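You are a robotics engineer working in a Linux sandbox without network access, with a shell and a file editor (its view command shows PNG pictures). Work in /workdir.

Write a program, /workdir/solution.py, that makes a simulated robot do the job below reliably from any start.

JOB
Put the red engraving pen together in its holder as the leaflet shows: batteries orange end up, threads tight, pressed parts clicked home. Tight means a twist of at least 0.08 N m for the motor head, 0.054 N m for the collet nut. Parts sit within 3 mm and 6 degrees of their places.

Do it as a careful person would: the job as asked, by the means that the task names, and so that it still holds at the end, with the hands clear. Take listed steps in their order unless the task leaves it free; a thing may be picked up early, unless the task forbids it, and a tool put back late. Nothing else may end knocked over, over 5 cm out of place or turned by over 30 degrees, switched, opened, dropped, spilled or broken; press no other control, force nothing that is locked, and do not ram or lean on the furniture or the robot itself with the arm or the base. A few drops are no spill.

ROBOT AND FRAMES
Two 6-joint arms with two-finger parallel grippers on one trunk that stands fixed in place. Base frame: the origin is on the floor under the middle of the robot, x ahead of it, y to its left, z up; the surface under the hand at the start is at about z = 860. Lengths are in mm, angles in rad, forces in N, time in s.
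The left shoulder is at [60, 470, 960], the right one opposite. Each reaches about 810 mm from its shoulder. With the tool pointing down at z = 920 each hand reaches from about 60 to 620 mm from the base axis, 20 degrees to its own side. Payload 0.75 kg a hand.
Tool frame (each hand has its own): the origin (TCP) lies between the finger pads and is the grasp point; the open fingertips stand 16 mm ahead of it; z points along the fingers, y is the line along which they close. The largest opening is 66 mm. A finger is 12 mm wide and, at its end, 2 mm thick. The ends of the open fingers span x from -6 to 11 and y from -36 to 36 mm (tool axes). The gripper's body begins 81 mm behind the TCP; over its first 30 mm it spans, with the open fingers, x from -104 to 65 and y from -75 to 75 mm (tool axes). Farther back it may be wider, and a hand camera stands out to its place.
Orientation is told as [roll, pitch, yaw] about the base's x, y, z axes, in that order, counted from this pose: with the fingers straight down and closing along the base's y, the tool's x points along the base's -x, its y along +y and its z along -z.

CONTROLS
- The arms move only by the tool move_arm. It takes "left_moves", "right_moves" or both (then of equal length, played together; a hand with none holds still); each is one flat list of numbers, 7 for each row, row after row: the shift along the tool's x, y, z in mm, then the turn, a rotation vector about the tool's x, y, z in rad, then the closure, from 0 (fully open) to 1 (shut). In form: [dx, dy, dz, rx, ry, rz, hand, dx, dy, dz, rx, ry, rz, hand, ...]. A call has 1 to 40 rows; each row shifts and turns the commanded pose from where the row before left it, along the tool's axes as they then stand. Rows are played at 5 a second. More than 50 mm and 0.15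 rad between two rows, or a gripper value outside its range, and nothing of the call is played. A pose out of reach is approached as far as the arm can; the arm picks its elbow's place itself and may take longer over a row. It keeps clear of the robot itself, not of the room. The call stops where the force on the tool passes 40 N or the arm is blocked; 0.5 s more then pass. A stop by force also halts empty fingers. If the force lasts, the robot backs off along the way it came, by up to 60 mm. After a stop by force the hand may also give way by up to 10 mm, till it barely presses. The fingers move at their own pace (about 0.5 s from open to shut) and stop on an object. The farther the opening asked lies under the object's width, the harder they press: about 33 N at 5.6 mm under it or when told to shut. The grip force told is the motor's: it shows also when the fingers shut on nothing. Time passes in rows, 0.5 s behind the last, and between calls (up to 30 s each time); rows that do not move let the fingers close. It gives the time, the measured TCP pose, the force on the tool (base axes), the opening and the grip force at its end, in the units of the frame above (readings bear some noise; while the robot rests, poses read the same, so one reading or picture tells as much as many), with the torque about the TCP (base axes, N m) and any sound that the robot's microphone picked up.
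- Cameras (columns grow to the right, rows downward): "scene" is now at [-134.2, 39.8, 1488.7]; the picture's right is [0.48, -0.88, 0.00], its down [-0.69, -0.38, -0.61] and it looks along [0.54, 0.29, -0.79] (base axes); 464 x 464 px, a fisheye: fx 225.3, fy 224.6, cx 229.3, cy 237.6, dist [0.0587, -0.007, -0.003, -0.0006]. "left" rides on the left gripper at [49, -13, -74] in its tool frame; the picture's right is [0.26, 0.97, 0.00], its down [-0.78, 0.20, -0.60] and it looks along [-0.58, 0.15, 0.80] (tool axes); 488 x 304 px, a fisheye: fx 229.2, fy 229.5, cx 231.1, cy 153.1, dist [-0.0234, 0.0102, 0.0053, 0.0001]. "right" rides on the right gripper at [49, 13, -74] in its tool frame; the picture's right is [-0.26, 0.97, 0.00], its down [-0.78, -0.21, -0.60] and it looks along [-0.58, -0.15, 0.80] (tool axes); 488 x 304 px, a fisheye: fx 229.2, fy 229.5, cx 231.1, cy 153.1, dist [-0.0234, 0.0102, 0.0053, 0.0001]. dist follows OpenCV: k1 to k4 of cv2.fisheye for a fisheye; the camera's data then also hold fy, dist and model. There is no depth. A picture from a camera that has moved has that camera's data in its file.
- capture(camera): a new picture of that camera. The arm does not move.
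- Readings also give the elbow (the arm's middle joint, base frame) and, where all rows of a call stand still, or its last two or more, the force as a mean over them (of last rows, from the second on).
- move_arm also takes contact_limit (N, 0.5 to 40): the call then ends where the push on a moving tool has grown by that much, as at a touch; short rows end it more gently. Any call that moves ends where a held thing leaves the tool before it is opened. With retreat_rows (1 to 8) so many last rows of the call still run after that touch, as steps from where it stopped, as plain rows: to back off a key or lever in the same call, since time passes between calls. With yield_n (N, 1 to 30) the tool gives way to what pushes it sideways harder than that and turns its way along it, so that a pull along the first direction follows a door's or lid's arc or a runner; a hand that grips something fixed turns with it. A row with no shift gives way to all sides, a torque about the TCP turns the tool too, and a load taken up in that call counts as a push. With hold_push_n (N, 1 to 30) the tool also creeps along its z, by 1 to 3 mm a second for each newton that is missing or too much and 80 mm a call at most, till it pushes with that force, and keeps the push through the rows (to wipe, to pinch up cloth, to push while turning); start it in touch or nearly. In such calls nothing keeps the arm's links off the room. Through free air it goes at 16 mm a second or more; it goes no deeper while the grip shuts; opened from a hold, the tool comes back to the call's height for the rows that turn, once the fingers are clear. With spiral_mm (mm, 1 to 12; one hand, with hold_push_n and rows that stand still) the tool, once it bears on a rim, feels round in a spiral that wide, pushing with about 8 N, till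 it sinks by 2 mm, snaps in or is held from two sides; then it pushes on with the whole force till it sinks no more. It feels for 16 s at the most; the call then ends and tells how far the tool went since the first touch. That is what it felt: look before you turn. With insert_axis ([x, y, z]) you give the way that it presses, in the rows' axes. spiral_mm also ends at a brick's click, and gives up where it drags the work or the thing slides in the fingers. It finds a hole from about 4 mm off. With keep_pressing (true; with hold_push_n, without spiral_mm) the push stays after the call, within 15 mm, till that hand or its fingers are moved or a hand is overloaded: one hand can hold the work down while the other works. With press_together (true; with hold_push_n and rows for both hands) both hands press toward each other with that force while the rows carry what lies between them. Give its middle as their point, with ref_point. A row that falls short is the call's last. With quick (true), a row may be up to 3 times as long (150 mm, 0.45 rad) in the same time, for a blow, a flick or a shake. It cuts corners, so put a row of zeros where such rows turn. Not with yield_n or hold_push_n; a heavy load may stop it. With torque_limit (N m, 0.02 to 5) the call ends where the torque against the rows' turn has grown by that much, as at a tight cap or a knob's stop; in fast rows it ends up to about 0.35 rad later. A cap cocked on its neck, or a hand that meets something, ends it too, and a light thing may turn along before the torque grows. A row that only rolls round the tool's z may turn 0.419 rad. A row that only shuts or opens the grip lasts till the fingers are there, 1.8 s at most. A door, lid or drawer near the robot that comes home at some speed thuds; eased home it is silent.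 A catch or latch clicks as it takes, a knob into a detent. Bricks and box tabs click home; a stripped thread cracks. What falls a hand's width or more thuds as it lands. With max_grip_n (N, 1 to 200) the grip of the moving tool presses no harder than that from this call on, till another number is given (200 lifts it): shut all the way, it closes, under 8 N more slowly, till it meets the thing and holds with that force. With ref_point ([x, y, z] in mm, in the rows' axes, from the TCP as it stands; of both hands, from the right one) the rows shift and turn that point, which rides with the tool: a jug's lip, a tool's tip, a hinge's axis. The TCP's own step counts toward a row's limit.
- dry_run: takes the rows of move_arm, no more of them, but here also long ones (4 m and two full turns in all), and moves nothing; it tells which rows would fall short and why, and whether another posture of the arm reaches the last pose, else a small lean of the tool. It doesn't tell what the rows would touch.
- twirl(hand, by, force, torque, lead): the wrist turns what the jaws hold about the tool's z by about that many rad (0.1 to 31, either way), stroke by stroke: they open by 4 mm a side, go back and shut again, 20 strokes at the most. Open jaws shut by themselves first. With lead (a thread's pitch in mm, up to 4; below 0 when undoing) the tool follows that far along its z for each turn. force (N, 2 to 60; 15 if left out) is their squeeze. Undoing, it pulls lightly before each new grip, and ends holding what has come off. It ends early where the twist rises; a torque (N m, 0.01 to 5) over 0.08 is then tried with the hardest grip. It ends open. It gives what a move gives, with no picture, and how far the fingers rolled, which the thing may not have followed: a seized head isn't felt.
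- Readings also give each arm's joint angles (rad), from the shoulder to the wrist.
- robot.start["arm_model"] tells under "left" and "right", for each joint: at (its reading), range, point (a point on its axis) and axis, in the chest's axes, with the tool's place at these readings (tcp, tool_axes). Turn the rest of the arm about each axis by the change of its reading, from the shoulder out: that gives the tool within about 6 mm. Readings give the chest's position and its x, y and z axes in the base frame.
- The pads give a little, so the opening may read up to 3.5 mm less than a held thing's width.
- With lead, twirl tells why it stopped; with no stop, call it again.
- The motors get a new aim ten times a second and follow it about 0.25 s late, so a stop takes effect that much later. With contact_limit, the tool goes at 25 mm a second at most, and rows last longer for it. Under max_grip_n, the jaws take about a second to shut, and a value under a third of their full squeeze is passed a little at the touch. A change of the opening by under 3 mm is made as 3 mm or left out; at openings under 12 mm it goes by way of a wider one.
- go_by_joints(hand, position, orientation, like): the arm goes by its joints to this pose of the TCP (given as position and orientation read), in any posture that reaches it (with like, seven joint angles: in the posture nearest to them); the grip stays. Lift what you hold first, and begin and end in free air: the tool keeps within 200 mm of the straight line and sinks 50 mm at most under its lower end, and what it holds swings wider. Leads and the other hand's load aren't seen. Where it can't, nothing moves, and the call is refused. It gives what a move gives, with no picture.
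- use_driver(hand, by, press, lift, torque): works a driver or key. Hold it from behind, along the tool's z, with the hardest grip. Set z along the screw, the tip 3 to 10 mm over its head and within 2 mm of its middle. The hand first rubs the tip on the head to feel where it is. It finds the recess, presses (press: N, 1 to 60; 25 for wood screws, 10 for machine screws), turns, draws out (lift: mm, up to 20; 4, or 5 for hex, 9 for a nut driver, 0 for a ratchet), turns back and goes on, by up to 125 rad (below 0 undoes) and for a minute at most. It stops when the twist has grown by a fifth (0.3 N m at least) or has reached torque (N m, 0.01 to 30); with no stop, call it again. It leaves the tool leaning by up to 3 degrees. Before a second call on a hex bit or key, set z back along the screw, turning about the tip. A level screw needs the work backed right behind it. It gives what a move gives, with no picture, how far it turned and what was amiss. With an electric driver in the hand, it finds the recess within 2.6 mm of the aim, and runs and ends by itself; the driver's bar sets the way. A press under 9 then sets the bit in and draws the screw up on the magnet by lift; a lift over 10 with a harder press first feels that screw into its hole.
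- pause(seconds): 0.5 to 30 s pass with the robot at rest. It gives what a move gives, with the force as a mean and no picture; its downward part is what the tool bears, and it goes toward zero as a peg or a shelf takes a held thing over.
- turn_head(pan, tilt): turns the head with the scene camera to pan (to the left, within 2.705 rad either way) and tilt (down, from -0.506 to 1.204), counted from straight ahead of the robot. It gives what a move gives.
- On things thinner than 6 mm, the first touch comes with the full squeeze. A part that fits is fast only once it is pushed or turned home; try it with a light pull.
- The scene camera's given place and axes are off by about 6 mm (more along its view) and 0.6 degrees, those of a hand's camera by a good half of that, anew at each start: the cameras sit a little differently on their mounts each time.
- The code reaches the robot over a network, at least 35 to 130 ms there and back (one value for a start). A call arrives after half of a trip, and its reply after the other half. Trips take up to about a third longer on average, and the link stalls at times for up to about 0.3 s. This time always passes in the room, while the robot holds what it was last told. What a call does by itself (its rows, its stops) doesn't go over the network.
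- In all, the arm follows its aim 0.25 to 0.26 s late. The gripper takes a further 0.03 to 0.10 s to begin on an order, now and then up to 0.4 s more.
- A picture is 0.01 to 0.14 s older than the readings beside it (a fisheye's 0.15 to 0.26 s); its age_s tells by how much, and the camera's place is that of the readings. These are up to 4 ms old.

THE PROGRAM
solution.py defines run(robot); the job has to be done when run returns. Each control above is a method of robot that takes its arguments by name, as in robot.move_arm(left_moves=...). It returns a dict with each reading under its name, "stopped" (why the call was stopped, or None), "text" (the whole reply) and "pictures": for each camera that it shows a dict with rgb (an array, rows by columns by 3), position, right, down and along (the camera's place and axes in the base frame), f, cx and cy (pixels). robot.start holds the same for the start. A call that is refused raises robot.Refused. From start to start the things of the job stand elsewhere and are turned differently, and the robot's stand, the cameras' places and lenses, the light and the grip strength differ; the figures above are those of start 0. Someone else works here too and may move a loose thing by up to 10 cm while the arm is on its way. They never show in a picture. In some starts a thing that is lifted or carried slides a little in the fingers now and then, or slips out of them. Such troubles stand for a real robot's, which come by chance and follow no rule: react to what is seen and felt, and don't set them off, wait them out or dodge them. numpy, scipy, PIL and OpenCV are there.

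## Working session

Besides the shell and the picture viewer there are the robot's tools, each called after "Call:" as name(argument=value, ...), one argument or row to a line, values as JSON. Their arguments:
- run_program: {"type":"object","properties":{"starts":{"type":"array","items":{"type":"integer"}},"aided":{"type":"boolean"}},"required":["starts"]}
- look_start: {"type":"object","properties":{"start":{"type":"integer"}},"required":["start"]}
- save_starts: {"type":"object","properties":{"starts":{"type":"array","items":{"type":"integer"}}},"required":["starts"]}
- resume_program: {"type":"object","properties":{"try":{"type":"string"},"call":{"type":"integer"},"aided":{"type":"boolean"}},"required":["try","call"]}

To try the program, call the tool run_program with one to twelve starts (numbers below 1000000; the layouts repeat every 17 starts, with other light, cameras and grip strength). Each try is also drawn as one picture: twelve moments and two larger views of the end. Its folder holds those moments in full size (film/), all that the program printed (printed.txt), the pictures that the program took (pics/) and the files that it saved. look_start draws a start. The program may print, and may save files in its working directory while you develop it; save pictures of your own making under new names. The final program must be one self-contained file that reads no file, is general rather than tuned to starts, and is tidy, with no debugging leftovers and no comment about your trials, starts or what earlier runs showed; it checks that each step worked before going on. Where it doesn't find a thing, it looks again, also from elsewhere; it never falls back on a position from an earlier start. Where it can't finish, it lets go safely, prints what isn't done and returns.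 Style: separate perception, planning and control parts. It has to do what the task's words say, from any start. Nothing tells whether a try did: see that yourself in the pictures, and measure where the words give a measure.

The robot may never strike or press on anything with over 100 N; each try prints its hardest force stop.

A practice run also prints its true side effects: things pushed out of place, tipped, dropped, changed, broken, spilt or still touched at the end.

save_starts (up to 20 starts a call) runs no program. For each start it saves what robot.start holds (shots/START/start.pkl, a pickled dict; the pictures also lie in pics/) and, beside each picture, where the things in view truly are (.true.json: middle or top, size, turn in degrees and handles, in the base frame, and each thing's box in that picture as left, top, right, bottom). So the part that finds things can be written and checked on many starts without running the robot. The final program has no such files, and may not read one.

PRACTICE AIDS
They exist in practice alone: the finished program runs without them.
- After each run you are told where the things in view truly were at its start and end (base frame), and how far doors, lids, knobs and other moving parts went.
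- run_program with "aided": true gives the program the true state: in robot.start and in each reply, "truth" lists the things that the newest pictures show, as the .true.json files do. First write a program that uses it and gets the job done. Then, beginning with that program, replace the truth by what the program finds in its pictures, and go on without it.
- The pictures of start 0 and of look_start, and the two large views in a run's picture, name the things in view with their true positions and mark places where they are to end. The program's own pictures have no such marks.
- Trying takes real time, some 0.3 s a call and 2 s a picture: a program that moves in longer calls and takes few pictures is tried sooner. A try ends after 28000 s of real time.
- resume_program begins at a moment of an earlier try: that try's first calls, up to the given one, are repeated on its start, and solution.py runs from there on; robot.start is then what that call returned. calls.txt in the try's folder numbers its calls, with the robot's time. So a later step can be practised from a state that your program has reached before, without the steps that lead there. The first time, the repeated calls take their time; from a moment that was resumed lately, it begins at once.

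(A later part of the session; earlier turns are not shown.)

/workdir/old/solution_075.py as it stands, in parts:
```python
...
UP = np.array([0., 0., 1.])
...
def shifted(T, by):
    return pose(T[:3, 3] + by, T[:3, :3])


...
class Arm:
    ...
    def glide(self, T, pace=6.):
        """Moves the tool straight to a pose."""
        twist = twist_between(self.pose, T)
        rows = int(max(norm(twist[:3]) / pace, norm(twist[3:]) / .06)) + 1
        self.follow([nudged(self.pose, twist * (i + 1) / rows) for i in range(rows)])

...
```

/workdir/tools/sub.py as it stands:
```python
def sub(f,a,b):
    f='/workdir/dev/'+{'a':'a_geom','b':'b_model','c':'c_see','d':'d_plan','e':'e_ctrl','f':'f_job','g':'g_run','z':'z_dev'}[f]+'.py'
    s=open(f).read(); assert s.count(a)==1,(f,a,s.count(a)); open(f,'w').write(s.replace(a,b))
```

Call:
run_program(
  starts=[171],
  aided=true,
)

```text
start 171: the program ran to its end; ended at 1260 s after 882 calls; force stops 0; side effects: none; picture: runs/076_start171/film.png
truly, at the start (base frame, mm): battery barrel middle [483.0, 84.0, 917.0], turned -90.0 degrees; battery middle [483.0, 139.0, 891.0], turned -90.0 degrees; battery middle [428.0, 139.0, 891.0], turned -90.0 degrees; rubber grip sleeve middle [438.0, -166.0, 883.0], turned 30.0 degrees; motor head middle [480.0, -102.0, 902.0], turned -90.0 degrees; nose ring middle [375.0, 45.0, 873.0], turned -90.0 degrees; collet nut middle [371.0, 102.0, 877.0], turned -90.0 degrees; clear guard cap middle [322.0, -226.0, 870.0], turned 78.0 degrees; engraving pen leaflet middle [443.0, -425.0, 993.0], turned -90.0 degrees; pen parts board middle [435.0, -10.0, 872.0], turned -90.0 degrees; assembly holder middle [455.0, -10.0, 890.0], turned -90.0 degrees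; polishing cloth middle [435.0, 296.0, 861.0], its own corners [[336.0, 403.0, 861.0], [325.0, 209.0, 861.0], [522.0, 196.0, 862.0], [533.0, 390.0, 862.0]], 100% lying open; heart stencil middle [630.0, -185.0, 860.0], turned -94.0 degrees; diamond stencil middle [635.0, -50.0, 860.0], turned -88.0 degrees; leaf stencil middle [630.0, 85.0, 860.0], turned -92.0 degrees; top left drawer unit drawer middle [553.0, 85.0, 744.0], slid to 0.0 (shut 0.0, open 475.0)
truly, at the end (base frame, mm): battery barrel middle [455.0, -10.0, 929.0], turned 176.0 degrees; rubber grip sleeve middle [455.0, -10.0, 997.0], turned 96.0 degrees; motor head middle [455.0, -10.0, 1000.0], turned -53.0 degrees; nose ring middle [455.0, -10.0, 1016.0], turned -71.0 degrees; collet nut middle [455.0, -10.0, 1029.0], turned -84.0 degrees; clear guard cap middle [455.0, -10.0, 1043.0], turned -177.0 degrees; engraving pen leaflet middle [443.0, -425.0, 993.0], turned -90.0 degrees; polishing cloth middle [435.0, 296.0, 861.0], its own corners [[336.0, 403.0, 861.0], [325.0, 209.0, 861.0], [522.0, 196.0, 862.0], [533.0, 390.0, 862.0]], 100% lying open; assembly holder middle [455.0, -10.0, 890.0], turned -92.0 degrees; pen parts board middle [435.0, -10.0, 872.0], turned -90.0 degrees; silver polish tin lid middle [605.0, 300.0, 879.0], turned -90.0 degrees; silver polish tin middle [605.0, 300.0, 870.0], turned -90.0 degrees
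truly, parts that move: top left drawer unit drawer slides from 0 (shut) to 475 (open) mm: 0 at the start, 0 to 0 on the way, 0 at the end; second left drawer unit drawer slides from 0 (shut) to 475 (open) mm: 0 at the start, 0 to 0 on the way, 0 at the end
```

```bash
cd /workdir && cp old/solution_075.py solution.py && grep -n " rise " runs/076_start171/printed.txt | cut -c1-220; sed -n '/== STEP 8/,$p' runs/076_start171/printed.txt | cut -c1-220 | grep -v '^ *$'
```

```text
38:120-122 rise l rose [-0.6  0.4 13.8] bias [ 0.1 -1.   1.1  0.1  0.  -0. ] lead [-0.7  0.6 -8.2  0.8  0.5  0. ] t45 h0 
45:156-158 rise l rose [-0.9  0.3 13.9] bias [ 0.1 -0.5  1.1 -0.2  0.1  0. ] lead [-0.  -1.1  1.1 -0.3  0.   0.2] t45 h-90 
56:177-179 rise l rose [-1.  -0.4 12.7] bias [ 0.6  0.5 -0.5  0.   0.1  0.2] lead [-1.1  1.  -7.2  0.4  0.8  0. ] t45 h-60 
63:212-214 rise l rose [-0.3 -0.9 12.5] bias [-0.3 -0.4 -1.6  0.2  0.2 -0.1] lead [-0.5 -0.9 -1.7  0.1  0.1 -0. ] t44 h-48 
74:232-234 rise l rose [-0.9  0.1 14.8] bias [0. 0. 0. 0. 0. 0.] lead [-0.4  1.1 -6.3  0.4  0.7  0.4] t45 h-70 
81:259-261 rise l rose [-0.3  0.2 15.3] bias [0. 0. 0. 0. 0. 0.] lead [-0.1  0.1 -0.2  0.   0.   0. ] t45 h-48 
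92:285-287 rise r rose [-0.7 -1.8 11.8] bias [ 0.6 -0.6 -0.4 -0.2  0.1  0.1] lead [-0.6 -2.3 -9.1 -0.7  0.7  0.1] t45 h10 
99:308-310 rise r rose [ 0.6 -0.4 13.4] bias [0. 0. 0. 0. 0. 0.] lead [-0.7  0.2  0.  -0.   0.   0.1] t45 h51 
120:423-425 rise l rose [-0.1 -1.  13.4] bias [-0.6 -1.8  2.3  0.1 -0.1 -0.1] lead [ 0.1 -3.3 -5.   0.2 -0.   0.1] t55 h-0 
131:449-451 rise r rose [-0.9 -0.9 13. ] bias [0. 0. 0. 0. 0. 0.] lead [-0.5 -0.9 -5.6 -0.8  0.4  0.1] t46 h-30 
138:486-488 rise r rose [-0.1 -1.  12.2] bias [0. 0. 0. 0. 0. 0.] lead [-0.3 -0.6 -1.5 -0.3  0.3 -0.1] t47 h36 
149:513-515 rise r rose [-0.7 -1.3 13.2] bias [0. 0. 0. 0. 0. 0.] lead [ -2.   -4.1 -18.5  -1.7   1.   -0.4] t45 h31 
160:550-552 rise r rose [ 0.9 -0.  12. ] bias [ 0.3 -0.2 -0.4 -0.2  0.1 -0.2] lead [ 1.3  0.4 -0.4  0.1 -0.1 -0.1] t45 h48 
174:586-588 rise l rose [ 0.5 -1.4 17.5] bias [-0.7 -1.  -0.1  0.  -0.1 -0. ] lead [ -1.3   1.1 -14.1   1.3   0.4  -0. ] t45 h-50 
184:612-614 rise l rose [-0.2  0.1 11.1] bias [0. 0. 0. 0. 0. 0.] lead [-0.1  0.3 -0.1  0.1 -0.  -0.1] t49 h-51 
195:634-636 rise r rose [-0.7 -1.2 12.2] bias [0. 0. 0. 0. 0. 0.] lead [ -0.9  -0.7 -11.   -1.    0.4  -0.2] t45 h41 
206:680-682 rise r rose [ 0.2 -0.3  9.8] bias [ 0.2 -0.7 -1.9 -0.2  0.1 -0. ] lead [-0.1 -0.3 -1.8 -0.   0.1  0.1] t49 h49 
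239:797-799 rise l rose [ 0.  -0.3 12.6] bias [ 1.2  3.2  1.   0.3 -0.3 -0.3] lead [ 1.1  1.9 -5.9  0.2 -0.2  0.2] t55 h-0 
250:817-819 rise r rose [-1.1 -2.  13.2] bias [-0.8 -1.3 -1.3 -0.1 -0.  -0.2] lead [-1.2 -3.4 -6.5 -0.8  0.8 -0.1] t36 h64f 
262:869-871 rise r rose [ 0.3  0.5 11. ] bias [ 0.5  0.3 -2.4 -0.3  0.2  0. ] lead [-0.2  0.4 -3.  -0.3  0.4  0.1] t58 h38 
== STEP 8 cap call 803 t=1160 real 1095
803-803 grasp right t36 h64f part-tilt 55
806-808 look cap 0.28 r:0.31/0.28[-0.  -0.1  1.1] mv0.4/0.2
809-811 align [ 0.6 -0.2  0.2]
811-814 sink [ 0.3 -0.1 -1.4]
814-815 set_width width 17.9
815-817 look cap 0.21 r:0.22/0.21[-0.2 -0.1 -0.1] mv1.5/1.2
817-819 rise r rose [-1.1 -2.  13.2] bias [-0.8 -1.3 -1.3 -0.1 -0.  -0.2] lead [-1.2 -3.4 -6.5 -0.8  0.8 -0.1] t36 h64f 
819-819 seating t56 h39
836-839 look cap 0.18 l:0.39/0.16[ 0.3 -0.2  0.4] r:0.21/0.19[-0.6 -0.1 -0.1] mv0.8/1.4 rel[  1.   -4.1 124.6] lean1.1
840-843 look cap 0.19 l:0.38/0.19[0.3 0.2 0.3] r:0.29/0.19[-0.3 -0.2  0.4] mv1.9/1.3 rel[  0.3  -0.2 104.3] lean1.7
843-845 align [-0.1 -0.1  0.5]
845-848 sink [-0.   0.3  0.8]
848-852 sink [-0.6  1.4  3.9]
853-856 look cap 0.26 l:0.41/0.30[0.  0.1 0.1] r:0.37/0.22[-0.1 -0.2 -0.7] mv1.3/1.3 rel[-0.2 -0.  76.1] lean0.9
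856-860 align [-0.6 -0.4  0.3]
860-863 sink [-0.1  0.1 -0. ]
  ![867 move_arm] heard: snap
863-867 sink [ 0.2 -0.5 -0.5]
869-871 rise r rose [ 0.3  0.5 11. ] bias [ 0.5  0.3 -2.4 -0.3  0.2  0. ] lead [-0.2  0.4 -3.  -0.3  0.4  0.1] t58 h38 
872-875 look cap 0.28 l:0.38/0.26[ 0.2  0.2 -0.3] r:0.33/0.30[-0.8 -0.7  1. ] mv0.6/0.1 rel[ 0.  -0.1 53.2] lean0.1
   TRUE clear gua [455.0, -10.0] y-177 t0 z[1020.0, 1066.0]; assembly  [455.0, -10.0] y-92 t0 z[869.0, 911.0];
The cap is in place and has clicked.
END calls 882 t=1260 real 1193
```

```bash
cd /workdir && cat > solution.py <<'E'
import numpy as np
from scipy.spatial.transform import Rotation as Ro
FD=np.diag([-1,1,-1.])
def show(t,r):
    print(t,*[f"{k}={np.round(r[k],3).tolist()}" for k in ('right_position','right_orientation','right_contact_force','right_grip_width','left_position','right_joint angles')],r.get('stopped'))
    return r
def run(robot):
    r=show('start',robot.start)
    robot.capture(camera='left'); robot.capture(camera='right')
    R=Ro.from_euler('xyz',r['right_orientation']).as_matrix()@FD
    g=1-r['right_grip_width']/66
    up=R.T@[0,0,1.]
    for k in range(10):
        r=show('up%d'%(3*k+3),robot.move_arm(right_moves=[*(up*3).tolist(),0,0,0,g]))
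    robot.capture(camera='left')
E
```

```text
(no output)
```

Call:
resume_program(
  try="075_start171",
  call=857,
)

```text
start 171: the program ran to its end; ended at 1219 s after 13 calls; force stops 0; side effects: ek guard is still touched; picture: runs/077_start171/film.png
truly, at the start (base frame, mm): battery barrel middle [483.0, 84.0, 917.0], turned -90.0 degrees; battery middle [483.0, 139.0, 891.0], turned -90.0 degrees; battery middle [428.0, 139.0, 891.0], turned -90.0 degrees; rubber grip sleeve middle [438.0, -166.0, 883.0], turned 30.0 degrees; motor head middle [480.0, -102.0, 902.0], turned -90.0 degrees; nose ring middle [375.0, 45.0, 873.0], turned -90.0 degrees; collet nut middle [371.0, 102.0, 877.0], turned -90.0 degrees; clear guard cap middle [322.0, -226.0, 870.0], turned 78.0 degrees; engraving pen leaflet middle [443.0, -425.0, 993.0], turned -90.0 degrees; pen parts board middle [435.0, -10.0, 872.0], turned -90.0 degrees; assembly holder middle [455.0, -10.0, 890.0], turned -90.0 degrees; polishing cloth middle [435.0, 296.0, 861.0], its own corners [[336.0, 403.0, 861.0], [325.0, 209.0, 861.0], [522.0, 196.0, 862.0], [533.0, 390.0, 862.0]], 100% lying open; heart stencil middle [630.0, -185.0, 860.0], turned -94.0 degrees; diamond stencil middle [635.0, -50.0, 860.0], turned -88.0 degrees; leaf stencil middle [630.0, 85.0, 860.0], turned -92.0 degrees; top left drawer unit drawer middle [553.0, 85.0, 744.0], slid to 0.0 (shut 0.0, open 475.0)
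truly, at the end (base frame, mm): battery barrel middle [455.0, -10.0, 943.0], turned 176.0 degrees; rubber grip sleeve middle [455.0, -11.0, 1011.0], turned 112.0 degrees; motor head middle [455.0, -12.0, 1014.0], turned -53.0 degrees; nose ring middle [455.0, -12.0, 1030.0], turned -67.0 degrees; yellow-banded burr middle [455.0, -12.0, 1055.0], turned -93.0 degrees; collet nut middle [455.0, -12.0, 1042.0], turned -84.0 degrees; clear guard cap middle [455.0, -12.0, 1057.0], turned -179.0 degrees; assembly holder middle [455.0, -10.0, 890.0], turned -92.0 degrees; pen parts board middle [435.0, -10.0, 872.0], turned -90.0 degrees; diamond stencil middle [635.0, -50.0, 860.0], turned -88.0 degrees; leaf stencil middle [630.0, 85.0, 860.0], turned -92.0 degrees; polishing cloth middle [435.0, 296.0, 861.0], its own corners [[336.0, 403.0, 861.0], [325.0, 209.0, 861.0], [522.0, 196.0, 862.0], [533.0, 390.0, 862.0]], 100% lying open; heart stencil middle [630.0, -185.0, 860.0], turned -94.0 degrees; top left drawer unit drawer middle [553.0, 85.0, 744.0], slid to 0.0 (shut 0.0, open 475.0); silver polish tin lid middle [605.0, 300.0, 879.0], turned -90.0 degrees; air plant middle [791.0, -51.0, 1011.0], turned -90.0 degrees
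truly, parts that move: top left drawer unit drawer slides from 0 (shut) to 475 (open) mm: 0 at the start, 0 to 0 on the way, 0 at the end; second left drawer unit drawer slides from 0 (shut) to 475 (open) mm: 0 at the start, 0 to 0 on the way, 0 at the end
 1045.1] right_orientation=[0.077, -0.92, 0.578] right_contact_force=[-2.0, -2.1, 2.4] right_grip_width=18.7 left_position=[409.8, 60.3, 1042.4] right_joint angles=[0.927, 0.312, 0.0, 1.463, -0.428, 0.497, 0.592] None
up6 right_position=[450.0, -17.4, 1044.4] right_orientation=[0.071, -0.914, 0.583] right_contact_force=[-4.2, -3.2, -0.6] right_grip_width=18.7 left_position=[409.8, 60.3, 1042.4] right_joint angles=[0.927, 0.312, 0.0, 1.463, -0.424, 0.503, 0.586] None
up9 right_position=[449.6, -18.2, 1044.1] right_orientation=[0.07, -0.906, 0.583] right_contact_force=[-4.6, -3.8, -1.7] right_grip_width=18.6 left_position=[409.8, 60.3, 1042.4] right_joint angles=[0.927, 0.312, 0.0, 1.459, -0.415, 0.517, 0.579] None
up12 right_position=[449.4, -18.6, 1044.7] right_orientation=[0.068, -0.899, 0.579] right_contact_force=[-4.8, -6.2, -4.0] right_grip_width=18.6 left_position=[409.8, 60.3, 1042.4] right_joint angles=[0.927, 0.314, 0.0, 1.454, -0.408, 0.529, 0.574] None
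up15 right_position=[449.5, -18.6, 1046.9] right_orientation=[0.066, -0.897, 0.581] right_contact_force=[-4.5, -5.1, -3.7] right_grip_width=18.6 left_position=[409.8, 60.3, 1042.4] right_joint angles=[0.927, 0.314, 0.0, 1.445, -0.403, 0.538, 0.567] None
up18 right_position=[450.0, -17.9, 1050.7] right_orientation=[0.067, -0.899, 0.581] right_contact_force=[-4.5, -6.0, -4.0] right_grip_width=18.6 left_position=[409.8, 60.3, 1042.3] right_joint angles=[0.927, 0.314, 0.0, 1.431, -0.394, 0.548, 0.557] None
up21 right_position=[450.3, -18.5, 1051.4] right_orientation=[0.065, -0.896, 0.581] right_contact_force=[-4.3, -5.2, -3.9] right_grip_width=18.6 left_position=[409.9, 60.3, 1042.3] right_joint angles=[0.927, 0.314, 0.0, 1.428, -0.393, 0.555, 0.555] None
up24 right_position=[450.2, -18.2, 1052.7] right_orientation=[0.065, -0.894, 0.583] right_contact_force=[-3.6, -4.5, -5.3] right_grip_width=18.6 left_position=[409.9, 60.3, 1042.3] right_joint angles=[0.927, 0.314, 0.0, 1.422, -0.387, 0.562, 0.55] None
up27 right_position=[450.1, -18.2, 1054.7] right_orientation=[0.063, -0.892, 0.583] right_contact_force=[-3.6, -4.4, -4.8] right_grip_width=18.6 left_position=[409.9, 60.3, 1042.3] right_joint angles=[0.927, 0.314, 0.0, 1.415, -0.382, 0.571, 0.543] None
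up30 right_position=[450.3, -17.4, 1058.2] right_orientation=[0.062, -0.892, 0.586] right_contact_force=[-2.2, -4.5, -4.2] right_grip_width=18.6 left_position=[409.9, 60.3, 1042.3] right_joint angles=[0.927, 0.314, 0.0, 1.403, -0.374, 0.581, 0.531] None
```

```bash
cd /workdir && head -3 runs/077_start171/printed.txt | cut -c1-330; sed -i 's/for k in range(10)/for k in range(6)/' solution.py; ls runs/077_start171/pics | tail -8
```

```text
start right_position=[452.6, -15.6, 1059.5] right_orientation=[0.087, -0.953, 0.566] right_contact_force=[0.8, 2.4, 12.6] right_grip_width=17.9 left_position=[409.7, 60.3, 1042.5] right_joint angles=[0.927, 0.302, 0.0, 1.45, -0.447, 0.492, 0.609] None
up3 right_position=[450.5, -16.9, 1045.1] right_orientation=[0.077, -0.92, 0.578] right_contact_force=[-2.0, -2.1, 2.4] right_grip_width=18.7 left_position=[409.8, 60.3, 1042.4] right_joint angles=[0.927, 0.312, 0.0, 1.463, -0.428, 0.497, 0.592] None
up6 right_position=[450.0, -17.4, 1044.4] right_orientation=[0.071, -0.914, 0.583] right_contact_force=[-4.2, -3.2, -0.6] right_grip_width=18.7 left_position=[409.8, 60.3, 1042.4] right_joint angles=[0.927, 0.312, 0.0, 1.463, -0.424, 0.503, 0.586] None
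917_left.json
917_left.png
918_right.json
918_right.png
929_left.json
929_left.png
```

Call:
resume_program(
  try="075_start171",
  call=861,
)

```text
start 171: the program ran to its end; ended at 1220 s after 9 calls; force stops 0; side effects: none; picture: runs/078_start171/film.png
truly, at the start (base frame, mm): battery barrel middle [483.0, 84.0, 917.0], turned -90.0 degrees; battery middle [483.0, 139.0, 891.0], turned -90.0 degrees; battery middle [428.0, 139.0, 891.0], turned -90.0 degrees; rubber grip sleeve middle [438.0, -166.0, 883.0], turned 30.0 degrees; motor head middle [480.0, -102.0, 902.0], turned -90.0 degrees; nose ring middle [375.0, 45.0, 873.0], turned -90.0 degrees; collet nut middle [371.0, 102.0, 877.0], turned -90.0 degrees; clear guard cap middle [322.0, -226.0, 870.0], turned 78.0 degrees; engraving pen leaflet middle [443.0, -425.0, 993.0], turned -90.0 degrees; pen parts board middle [435.0, -10.0, 872.0], turned -90.0 degrees; assembly holder middle [455.0, -10.0, 890.0], turned -90.0 degrees; polishing cloth middle [435.0, 296.0, 861.0], its own corners [[336.0, 403.0, 861.0], [325.0, 209.0, 861.0], [522.0, 196.0, 862.0], [533.0, 390.0, 862.0]], 100% lying open; heart stencil middle [630.0, -185.0, 860.0], turned -94.0 degrees; diamond stencil middle [635.0, -50.0, 860.0], turned -88.0 degrees; leaf stencil middle [630.0, 85.0, 860.0], turned -92.0 degrees; top left drawer unit drawer middle [553.0, 85.0, 744.0], slid to 0.0 (shut 0.0, open 475.0)
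truly, at the end (base frame, mm): battery barrel middle [454.0, -10.0, 929.0], turned 177.0 degrees; rubber grip sleeve middle [455.0, -10.0, 997.0], turned 112.0 degrees; motor head middle [455.0, -10.0, 1000.0], turned -52.0 degrees; nose ring middle [455.0, -10.0, 1016.0], turned -66.0 degrees; yellow-banded burr middle [455.0, -10.0, 1041.0], turned -92.0 degrees; collet nut middle [455.0, -10.0, 1029.0], turned -83.0 degrees; clear guard cap middle [455.0, -10.0, 1043.0], turned -178.0 degrees; assembly holder middle [455.0, -10.0, 890.0], turned -92.0 degrees; pen parts board middle [435.0, -10.0, 872.0], turned -90.0 degrees; leaf stencil middle [630.0, 85.0, 860.0], turned -92.0 degrees; diamond stencil middle [635.0, -50.0, 860.0], turned -88.0 degrees; polishing cloth middle [435.0, 296.0, 861.0], its own corners [[336.0, 403.0, 861.0], [325.0, 209.0, 861.0], [522.0, 196.0, 862.0], [533.0, 390.0, 862.0]], 100% lying open; heart stencil middle [630.0, -185.0, 860.0], turned -94.0 degrees; top left drawer unit drawer middle [553.0, 85.0, 744.0], slid to 0.0 (shut 0.0, open 475.0); silver polish tin lid middle [605.0, 300.0, 879.0], turned -90.0 degrees; silver polish tin middle [605.0, 300.0, 870.0], turned -90.0 degrees
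truly, parts that move: top left drawer unit drawer slides from 0 (shut) to 475 (open) mm: 0 at the start, 0 to 0 on the way, 0 at the end
start right_position=[450.4, -17.1, 1064.1] right_orientation=[0.072, -0.933, 0.592] right_contact_force=[0.8, 0.7, -3.8] right_grip_width=38.0 left_position=[409.8, 60.3, 1042.4] right_joint angles=[0.925, 0.297, 0.0, 1.431, -0.396, 0.529, 0.545] None
up3 right_position=[450.6, -17.0, 1067.2] right_orientation=[0.072, -0.933, 0.592] right_contact_force=[0.9, 0.8, -3.8] right_grip_width=38.0 left_position=[409.9, 60.3, 1042.3] right_joint angles=[0.925, 0.295, 0.0, 1.422, -0.389, 0.538, 0.538] None
up6 right_position=[450.9, -17.2, 1070.6] right_orientation=[0.07, -0.934, 0.59] right_contact_force=[1.4, 0.5, -4.2] right_grip_width=38.0 left_position=[409.9, 60.3, 1042.3] right_joint angles=[0.925, 0.293, 0.0, 1.414, -0.386, 0.548, 0.532] None
up9 right_position=[450.8, -17.2, 1073.3] right_orientation=[0.07, -0.934, 0.592] right_contact_force=[0.1, 0.5, -4.3] right_grip_width=38.0 left_position=[409.9, 60.3, 1042.3] right_joint angles=[0.925, 0.291, 0.0, 1.407, -0.38, 0.555, 0.525] None
up12 right_position=[451.0, -17.1, 1076.3] right_orientation=[0.07, -0.934, 0.592] right_contact_force=[1.6, 1.4, -3.9] right_grip_width=38.0 left_position=[409.9, 60.3, 1042.3] right_joint angles=[0.925, 0.291, 0.0, 1.398, -0.375, 0.564, 0.52] None
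up15 right_position=[450.3, -17.5, 1079.2] right_orientation=[0.071, -0.934, 0.59] right_contact_force=[0.5, 0.6, -4.2] right_grip_width=38.0 left_position=[409.9, 60.3, 1042.3] right_joint angles=[0.925, 0.288, 0.0, 1.393, -0.368, 0.571, 0.513] None
up18 right_position=[450.5, -16.8, 1083.4] right_orientation=[0.073, -0.936, 0.59] right_contact_force=[-0.1, 0.1, -4.3] right_grip_width=38.0 left_position=[409.9, 60.3, 1042.2] right_joint angles=[0.925, 0.288, 0.0, 1.381, -0.361, 0.581, 0.504] None
```

```bash
cd /workdir && cat > solution.py <<'E'
import numpy as np
def run(robot):
    r=robot.start
    print(*[f"{k}={np.round(r[k],3).tolist()}" for k in ('right_position','right_orientation','right_contact_force','right_grip_width')])
E
```

```text
(no output)
```

Call:
resume_program(
  try="075_start171",
  call=860,
)

```text
start 171: the program ran to its end; ended at 1213 s after 0 calls; force stops 0; side effects: none; picture: runs/079_start171/film.png
truly, at the start (base frame, mm): battery barrel middle [483.0, 84.0, 917.0], turned -90.0 degrees; battery middle [483.0, 139.0, 891.0], turned -90.0 degrees; battery middle [428.0, 139.0, 891.0], turned -90.0 degrees; rubber grip sleeve middle [438.0, -166.0, 883.0], turned 30.0 degrees; motor head middle [480.0, -102.0, 902.0], turned -90.0 degrees; nose ring middle [375.0, 45.0, 873.0], turned -90.0 degrees; collet nut middle [371.0, 102.0, 877.0], turned -90.0 degrees; clear guard cap middle [322.0, -226.0, 870.0], turned 78.0 degrees; engraving pen leaflet middle [443.0, -425.0, 993.0], turned -90.0 degrees; pen parts board middle [435.0, -10.0, 872.0], turned -90.0 degrees; assembly holder middle [455.0, -10.0, 890.0], turned -90.0 degrees; polishing cloth middle [435.0, 296.0, 861.0], its own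 corners [[336.0, 403.0, 861.0], [325.0, 209.0, 861.0], [522.0, 196.0, 862.0], [533.0, 390.0, 862.0]], 100% lying open; heart stencil middle [630.0, -185.0, 860.0], turned -94.0 degrees; diamond stencil middle [635.0, -50.0, 860.0], turned -88.0 degrees; leaf stencil middle [630.0, 85.0, 860.0], turned -92.0 degrees; top left drawer unit drawer middle [553.0, 85.0, 744.0], slid to 0.0 (shut 0.0, open 475.0)
truly, at the end (base frame, mm): battery barrel middle [454.0, -10.0, 929.0], turned 177.0 degrees; rubber grip sleeve middle [455.0, -10.0, 997.0], turned 112.0 degrees; motor head middle [455.0, -10.0, 1000.0], turned -52.0 degrees; nose ring middle [455.0, -10.0, 1016.0], turned -66.0 degrees; yellow-banded burr middle [455.0, -10.0, 1041.0], turned -92.0 degrees; collet nut middle [455.0, -10.0, 1029.0], turned -83.0 degrees; clear guard cap middle [455.0, -10.0, 1043.0], turned -178.0 degrees; assembly holder middle [455.0, -10.0, 890.0], turned -92.0 degrees; pen parts board middle [435.0, -10.0, 872.0], turned -90.0 degrees; diamond stencil middle [635.0, -50.0, 860.0], turned -88.0 degrees; leaf stencil middle [630.0, 85.0, 860.0], turned -92.0 degrees; polishing cloth middle [435.0, 296.0, 861.0], its own corners [[336.0, 403.0, 861.0], [325.0, 209.0, 861.0], [522.0, 196.0, 862.0], [533.0, 390.0, 862.0]], 100% lying open; heart stencil middle [630.0, -185.0, 860.0], turned -94.0 degrees; top left drawer unit drawer middle [553.0, 85.0, 744.0], slid to 0.0 (shut 0.0, open 475.0); silver polish tin lid middle [605.0, 300.0, 879.0], turned -90.0 degrees; air plant middle [791.0, -51.0, 1011.0], turned -90.0 degrees
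truly, parts that move: top left drawer unit drawer slides from 0 (shut) to 475 (open) mm: 0 at the start, 0 to 0 on the way, 0 at the end
right_position=[450.9, -16.1, 1056.4] right_orientation=[0.077, -0.948, 0.588] right_contact_force=[1.2, 3.4, 1.5] right_grip_width=38.0
```

Call:
resume_program(
  try="075_start171",
  call=862,
)

```text
start 171: the program ran to its end; ended at 1217 s after 0 calls; force stops 0; side effects: none; picture: runs/080_start171/film.png
truly, at the start (base frame, mm): battery barrel middle [483.0, 84.0, 917.0], turned -90.0 degrees; battery middle [483.0, 139.0, 891.0], turned -90.0 degrees; battery middle [428.0, 139.0, 891.0], turned -90.0 degrees; rubber grip sleeve middle [438.0, -166.0, 883.0], turned 30.0 degrees; motor head middle [480.0, -102.0, 902.0], turned -90.0 degrees; nose ring middle [375.0, 45.0, 873.0], turned -90.0 degrees; collet nut middle [371.0, 102.0, 877.0], turned -90.0 degrees; clear guard cap middle [322.0, -226.0, 870.0], turned 78.0 degrees; engraving pen leaflet middle [443.0, -425.0, 993.0], turned -90.0 degrees; pen parts board middle [435.0, -10.0, 872.0], turned -90.0 degrees; assembly holder middle [455.0, -10.0, 890.0], turned -90.0 degrees; polishing cloth middle [435.0, 296.0, 861.0], its own corners [[336.0, 403.0, 861.0], [325.0, 209.0, 861.0], [522.0, 196.0, 862.0], [533.0, 390.0, 862.0]], 100% lying open; heart stencil middle [630.0, -185.0, 860.0], turned -94.0 degrees; diamond stencil middle [635.0, -50.0, 860.0], turned -88.0 degrees; leaf stencil middle [630.0, 85.0, 860.0], turned -92.0 degrees; top left drawer unit drawer middle [553.0, 85.0, 744.0], slid to 0.0 (shut 0.0, open 475.0)
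truly, at the end (base frame, mm): battery barrel middle [454.0, -10.0, 929.0], turned 177.0 degrees; rubber grip sleeve middle [455.0, -10.0, 997.0], turned 112.0 degrees; motor head middle [455.0, -10.0, 1000.0], turned -52.0 degrees; nose ring middle [455.0, -10.0, 1016.0], turned -66.0 degrees; yellow-banded burr middle [455.0, -10.0, 1041.0], turned -92.0 degrees; collet nut middle [455.0, -10.0, 1029.0], turned -83.0 degrees; clear guard cap middle [455.0, -10.0, 1043.0], turned -178.0 degrees; assembly holder middle [455.0, -10.0, 890.0], turned -92.0 degrees; pen parts board middle [435.0, -10.0, 872.0], turned -90.0 degrees; diamond stencil middle [635.0, -50.0, 860.0], turned -88.0 degrees; leaf stencil middle [630.0, 85.0, 860.0], turned -92.0 degrees; polishing cloth middle [435.0, 296.0, 861.0], its own corners [[336.0, 403.0, 861.0], [325.0, 209.0, 861.0], [522.0, 196.0, 862.0], [533.0, 390.0, 862.0]], 100% lying open; heart stencil middle [630.0, -185.0, 860.0], turned -94.0 degrees; top left drawer unit drawer middle [553.0, 85.0, 744.0], slid to 0.0 (shut 0.0, open 475.0); silver polish tin lid middle [605.0, 300.0, 879.0], turned -90.0 degrees; air plant middle [791.0, -51.0, 1011.0], turned -90.0 degrees
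truly, parts that move: top left drawer unit drawer slides from 0 (shut) to 475 (open) mm: 0 at the start, 0 to 0 on the way, 0 at the end
right_position=[450.2, -16.8, 1057.4] right_orientation=[0.079, -0.944, 0.586] right_contact_force=[1.0, 1.1, 3.7] right_grip_width=38.0
```

```bash
cd /workdir && PYTHONPATH=tools python - <<'E'
from sub import sub
sub('e',"""        start = self.pose
        self.glide(shifted(start, UP * 15), 3.2)
""","""        start, self.bias[2] = self.pose, max(self.bias[2], 0)
        self.glide(shifted(start, UP * 15), 3.2)
""")
E
./mk && diff old/solution_075.py solution.py; awk 'length>120' solution.py | wc -l
```

```text
1537c1537
<         start = self.pose
---
>         start, self.bias[2] = self.pose, max(self.bias[2], 0)
0
```

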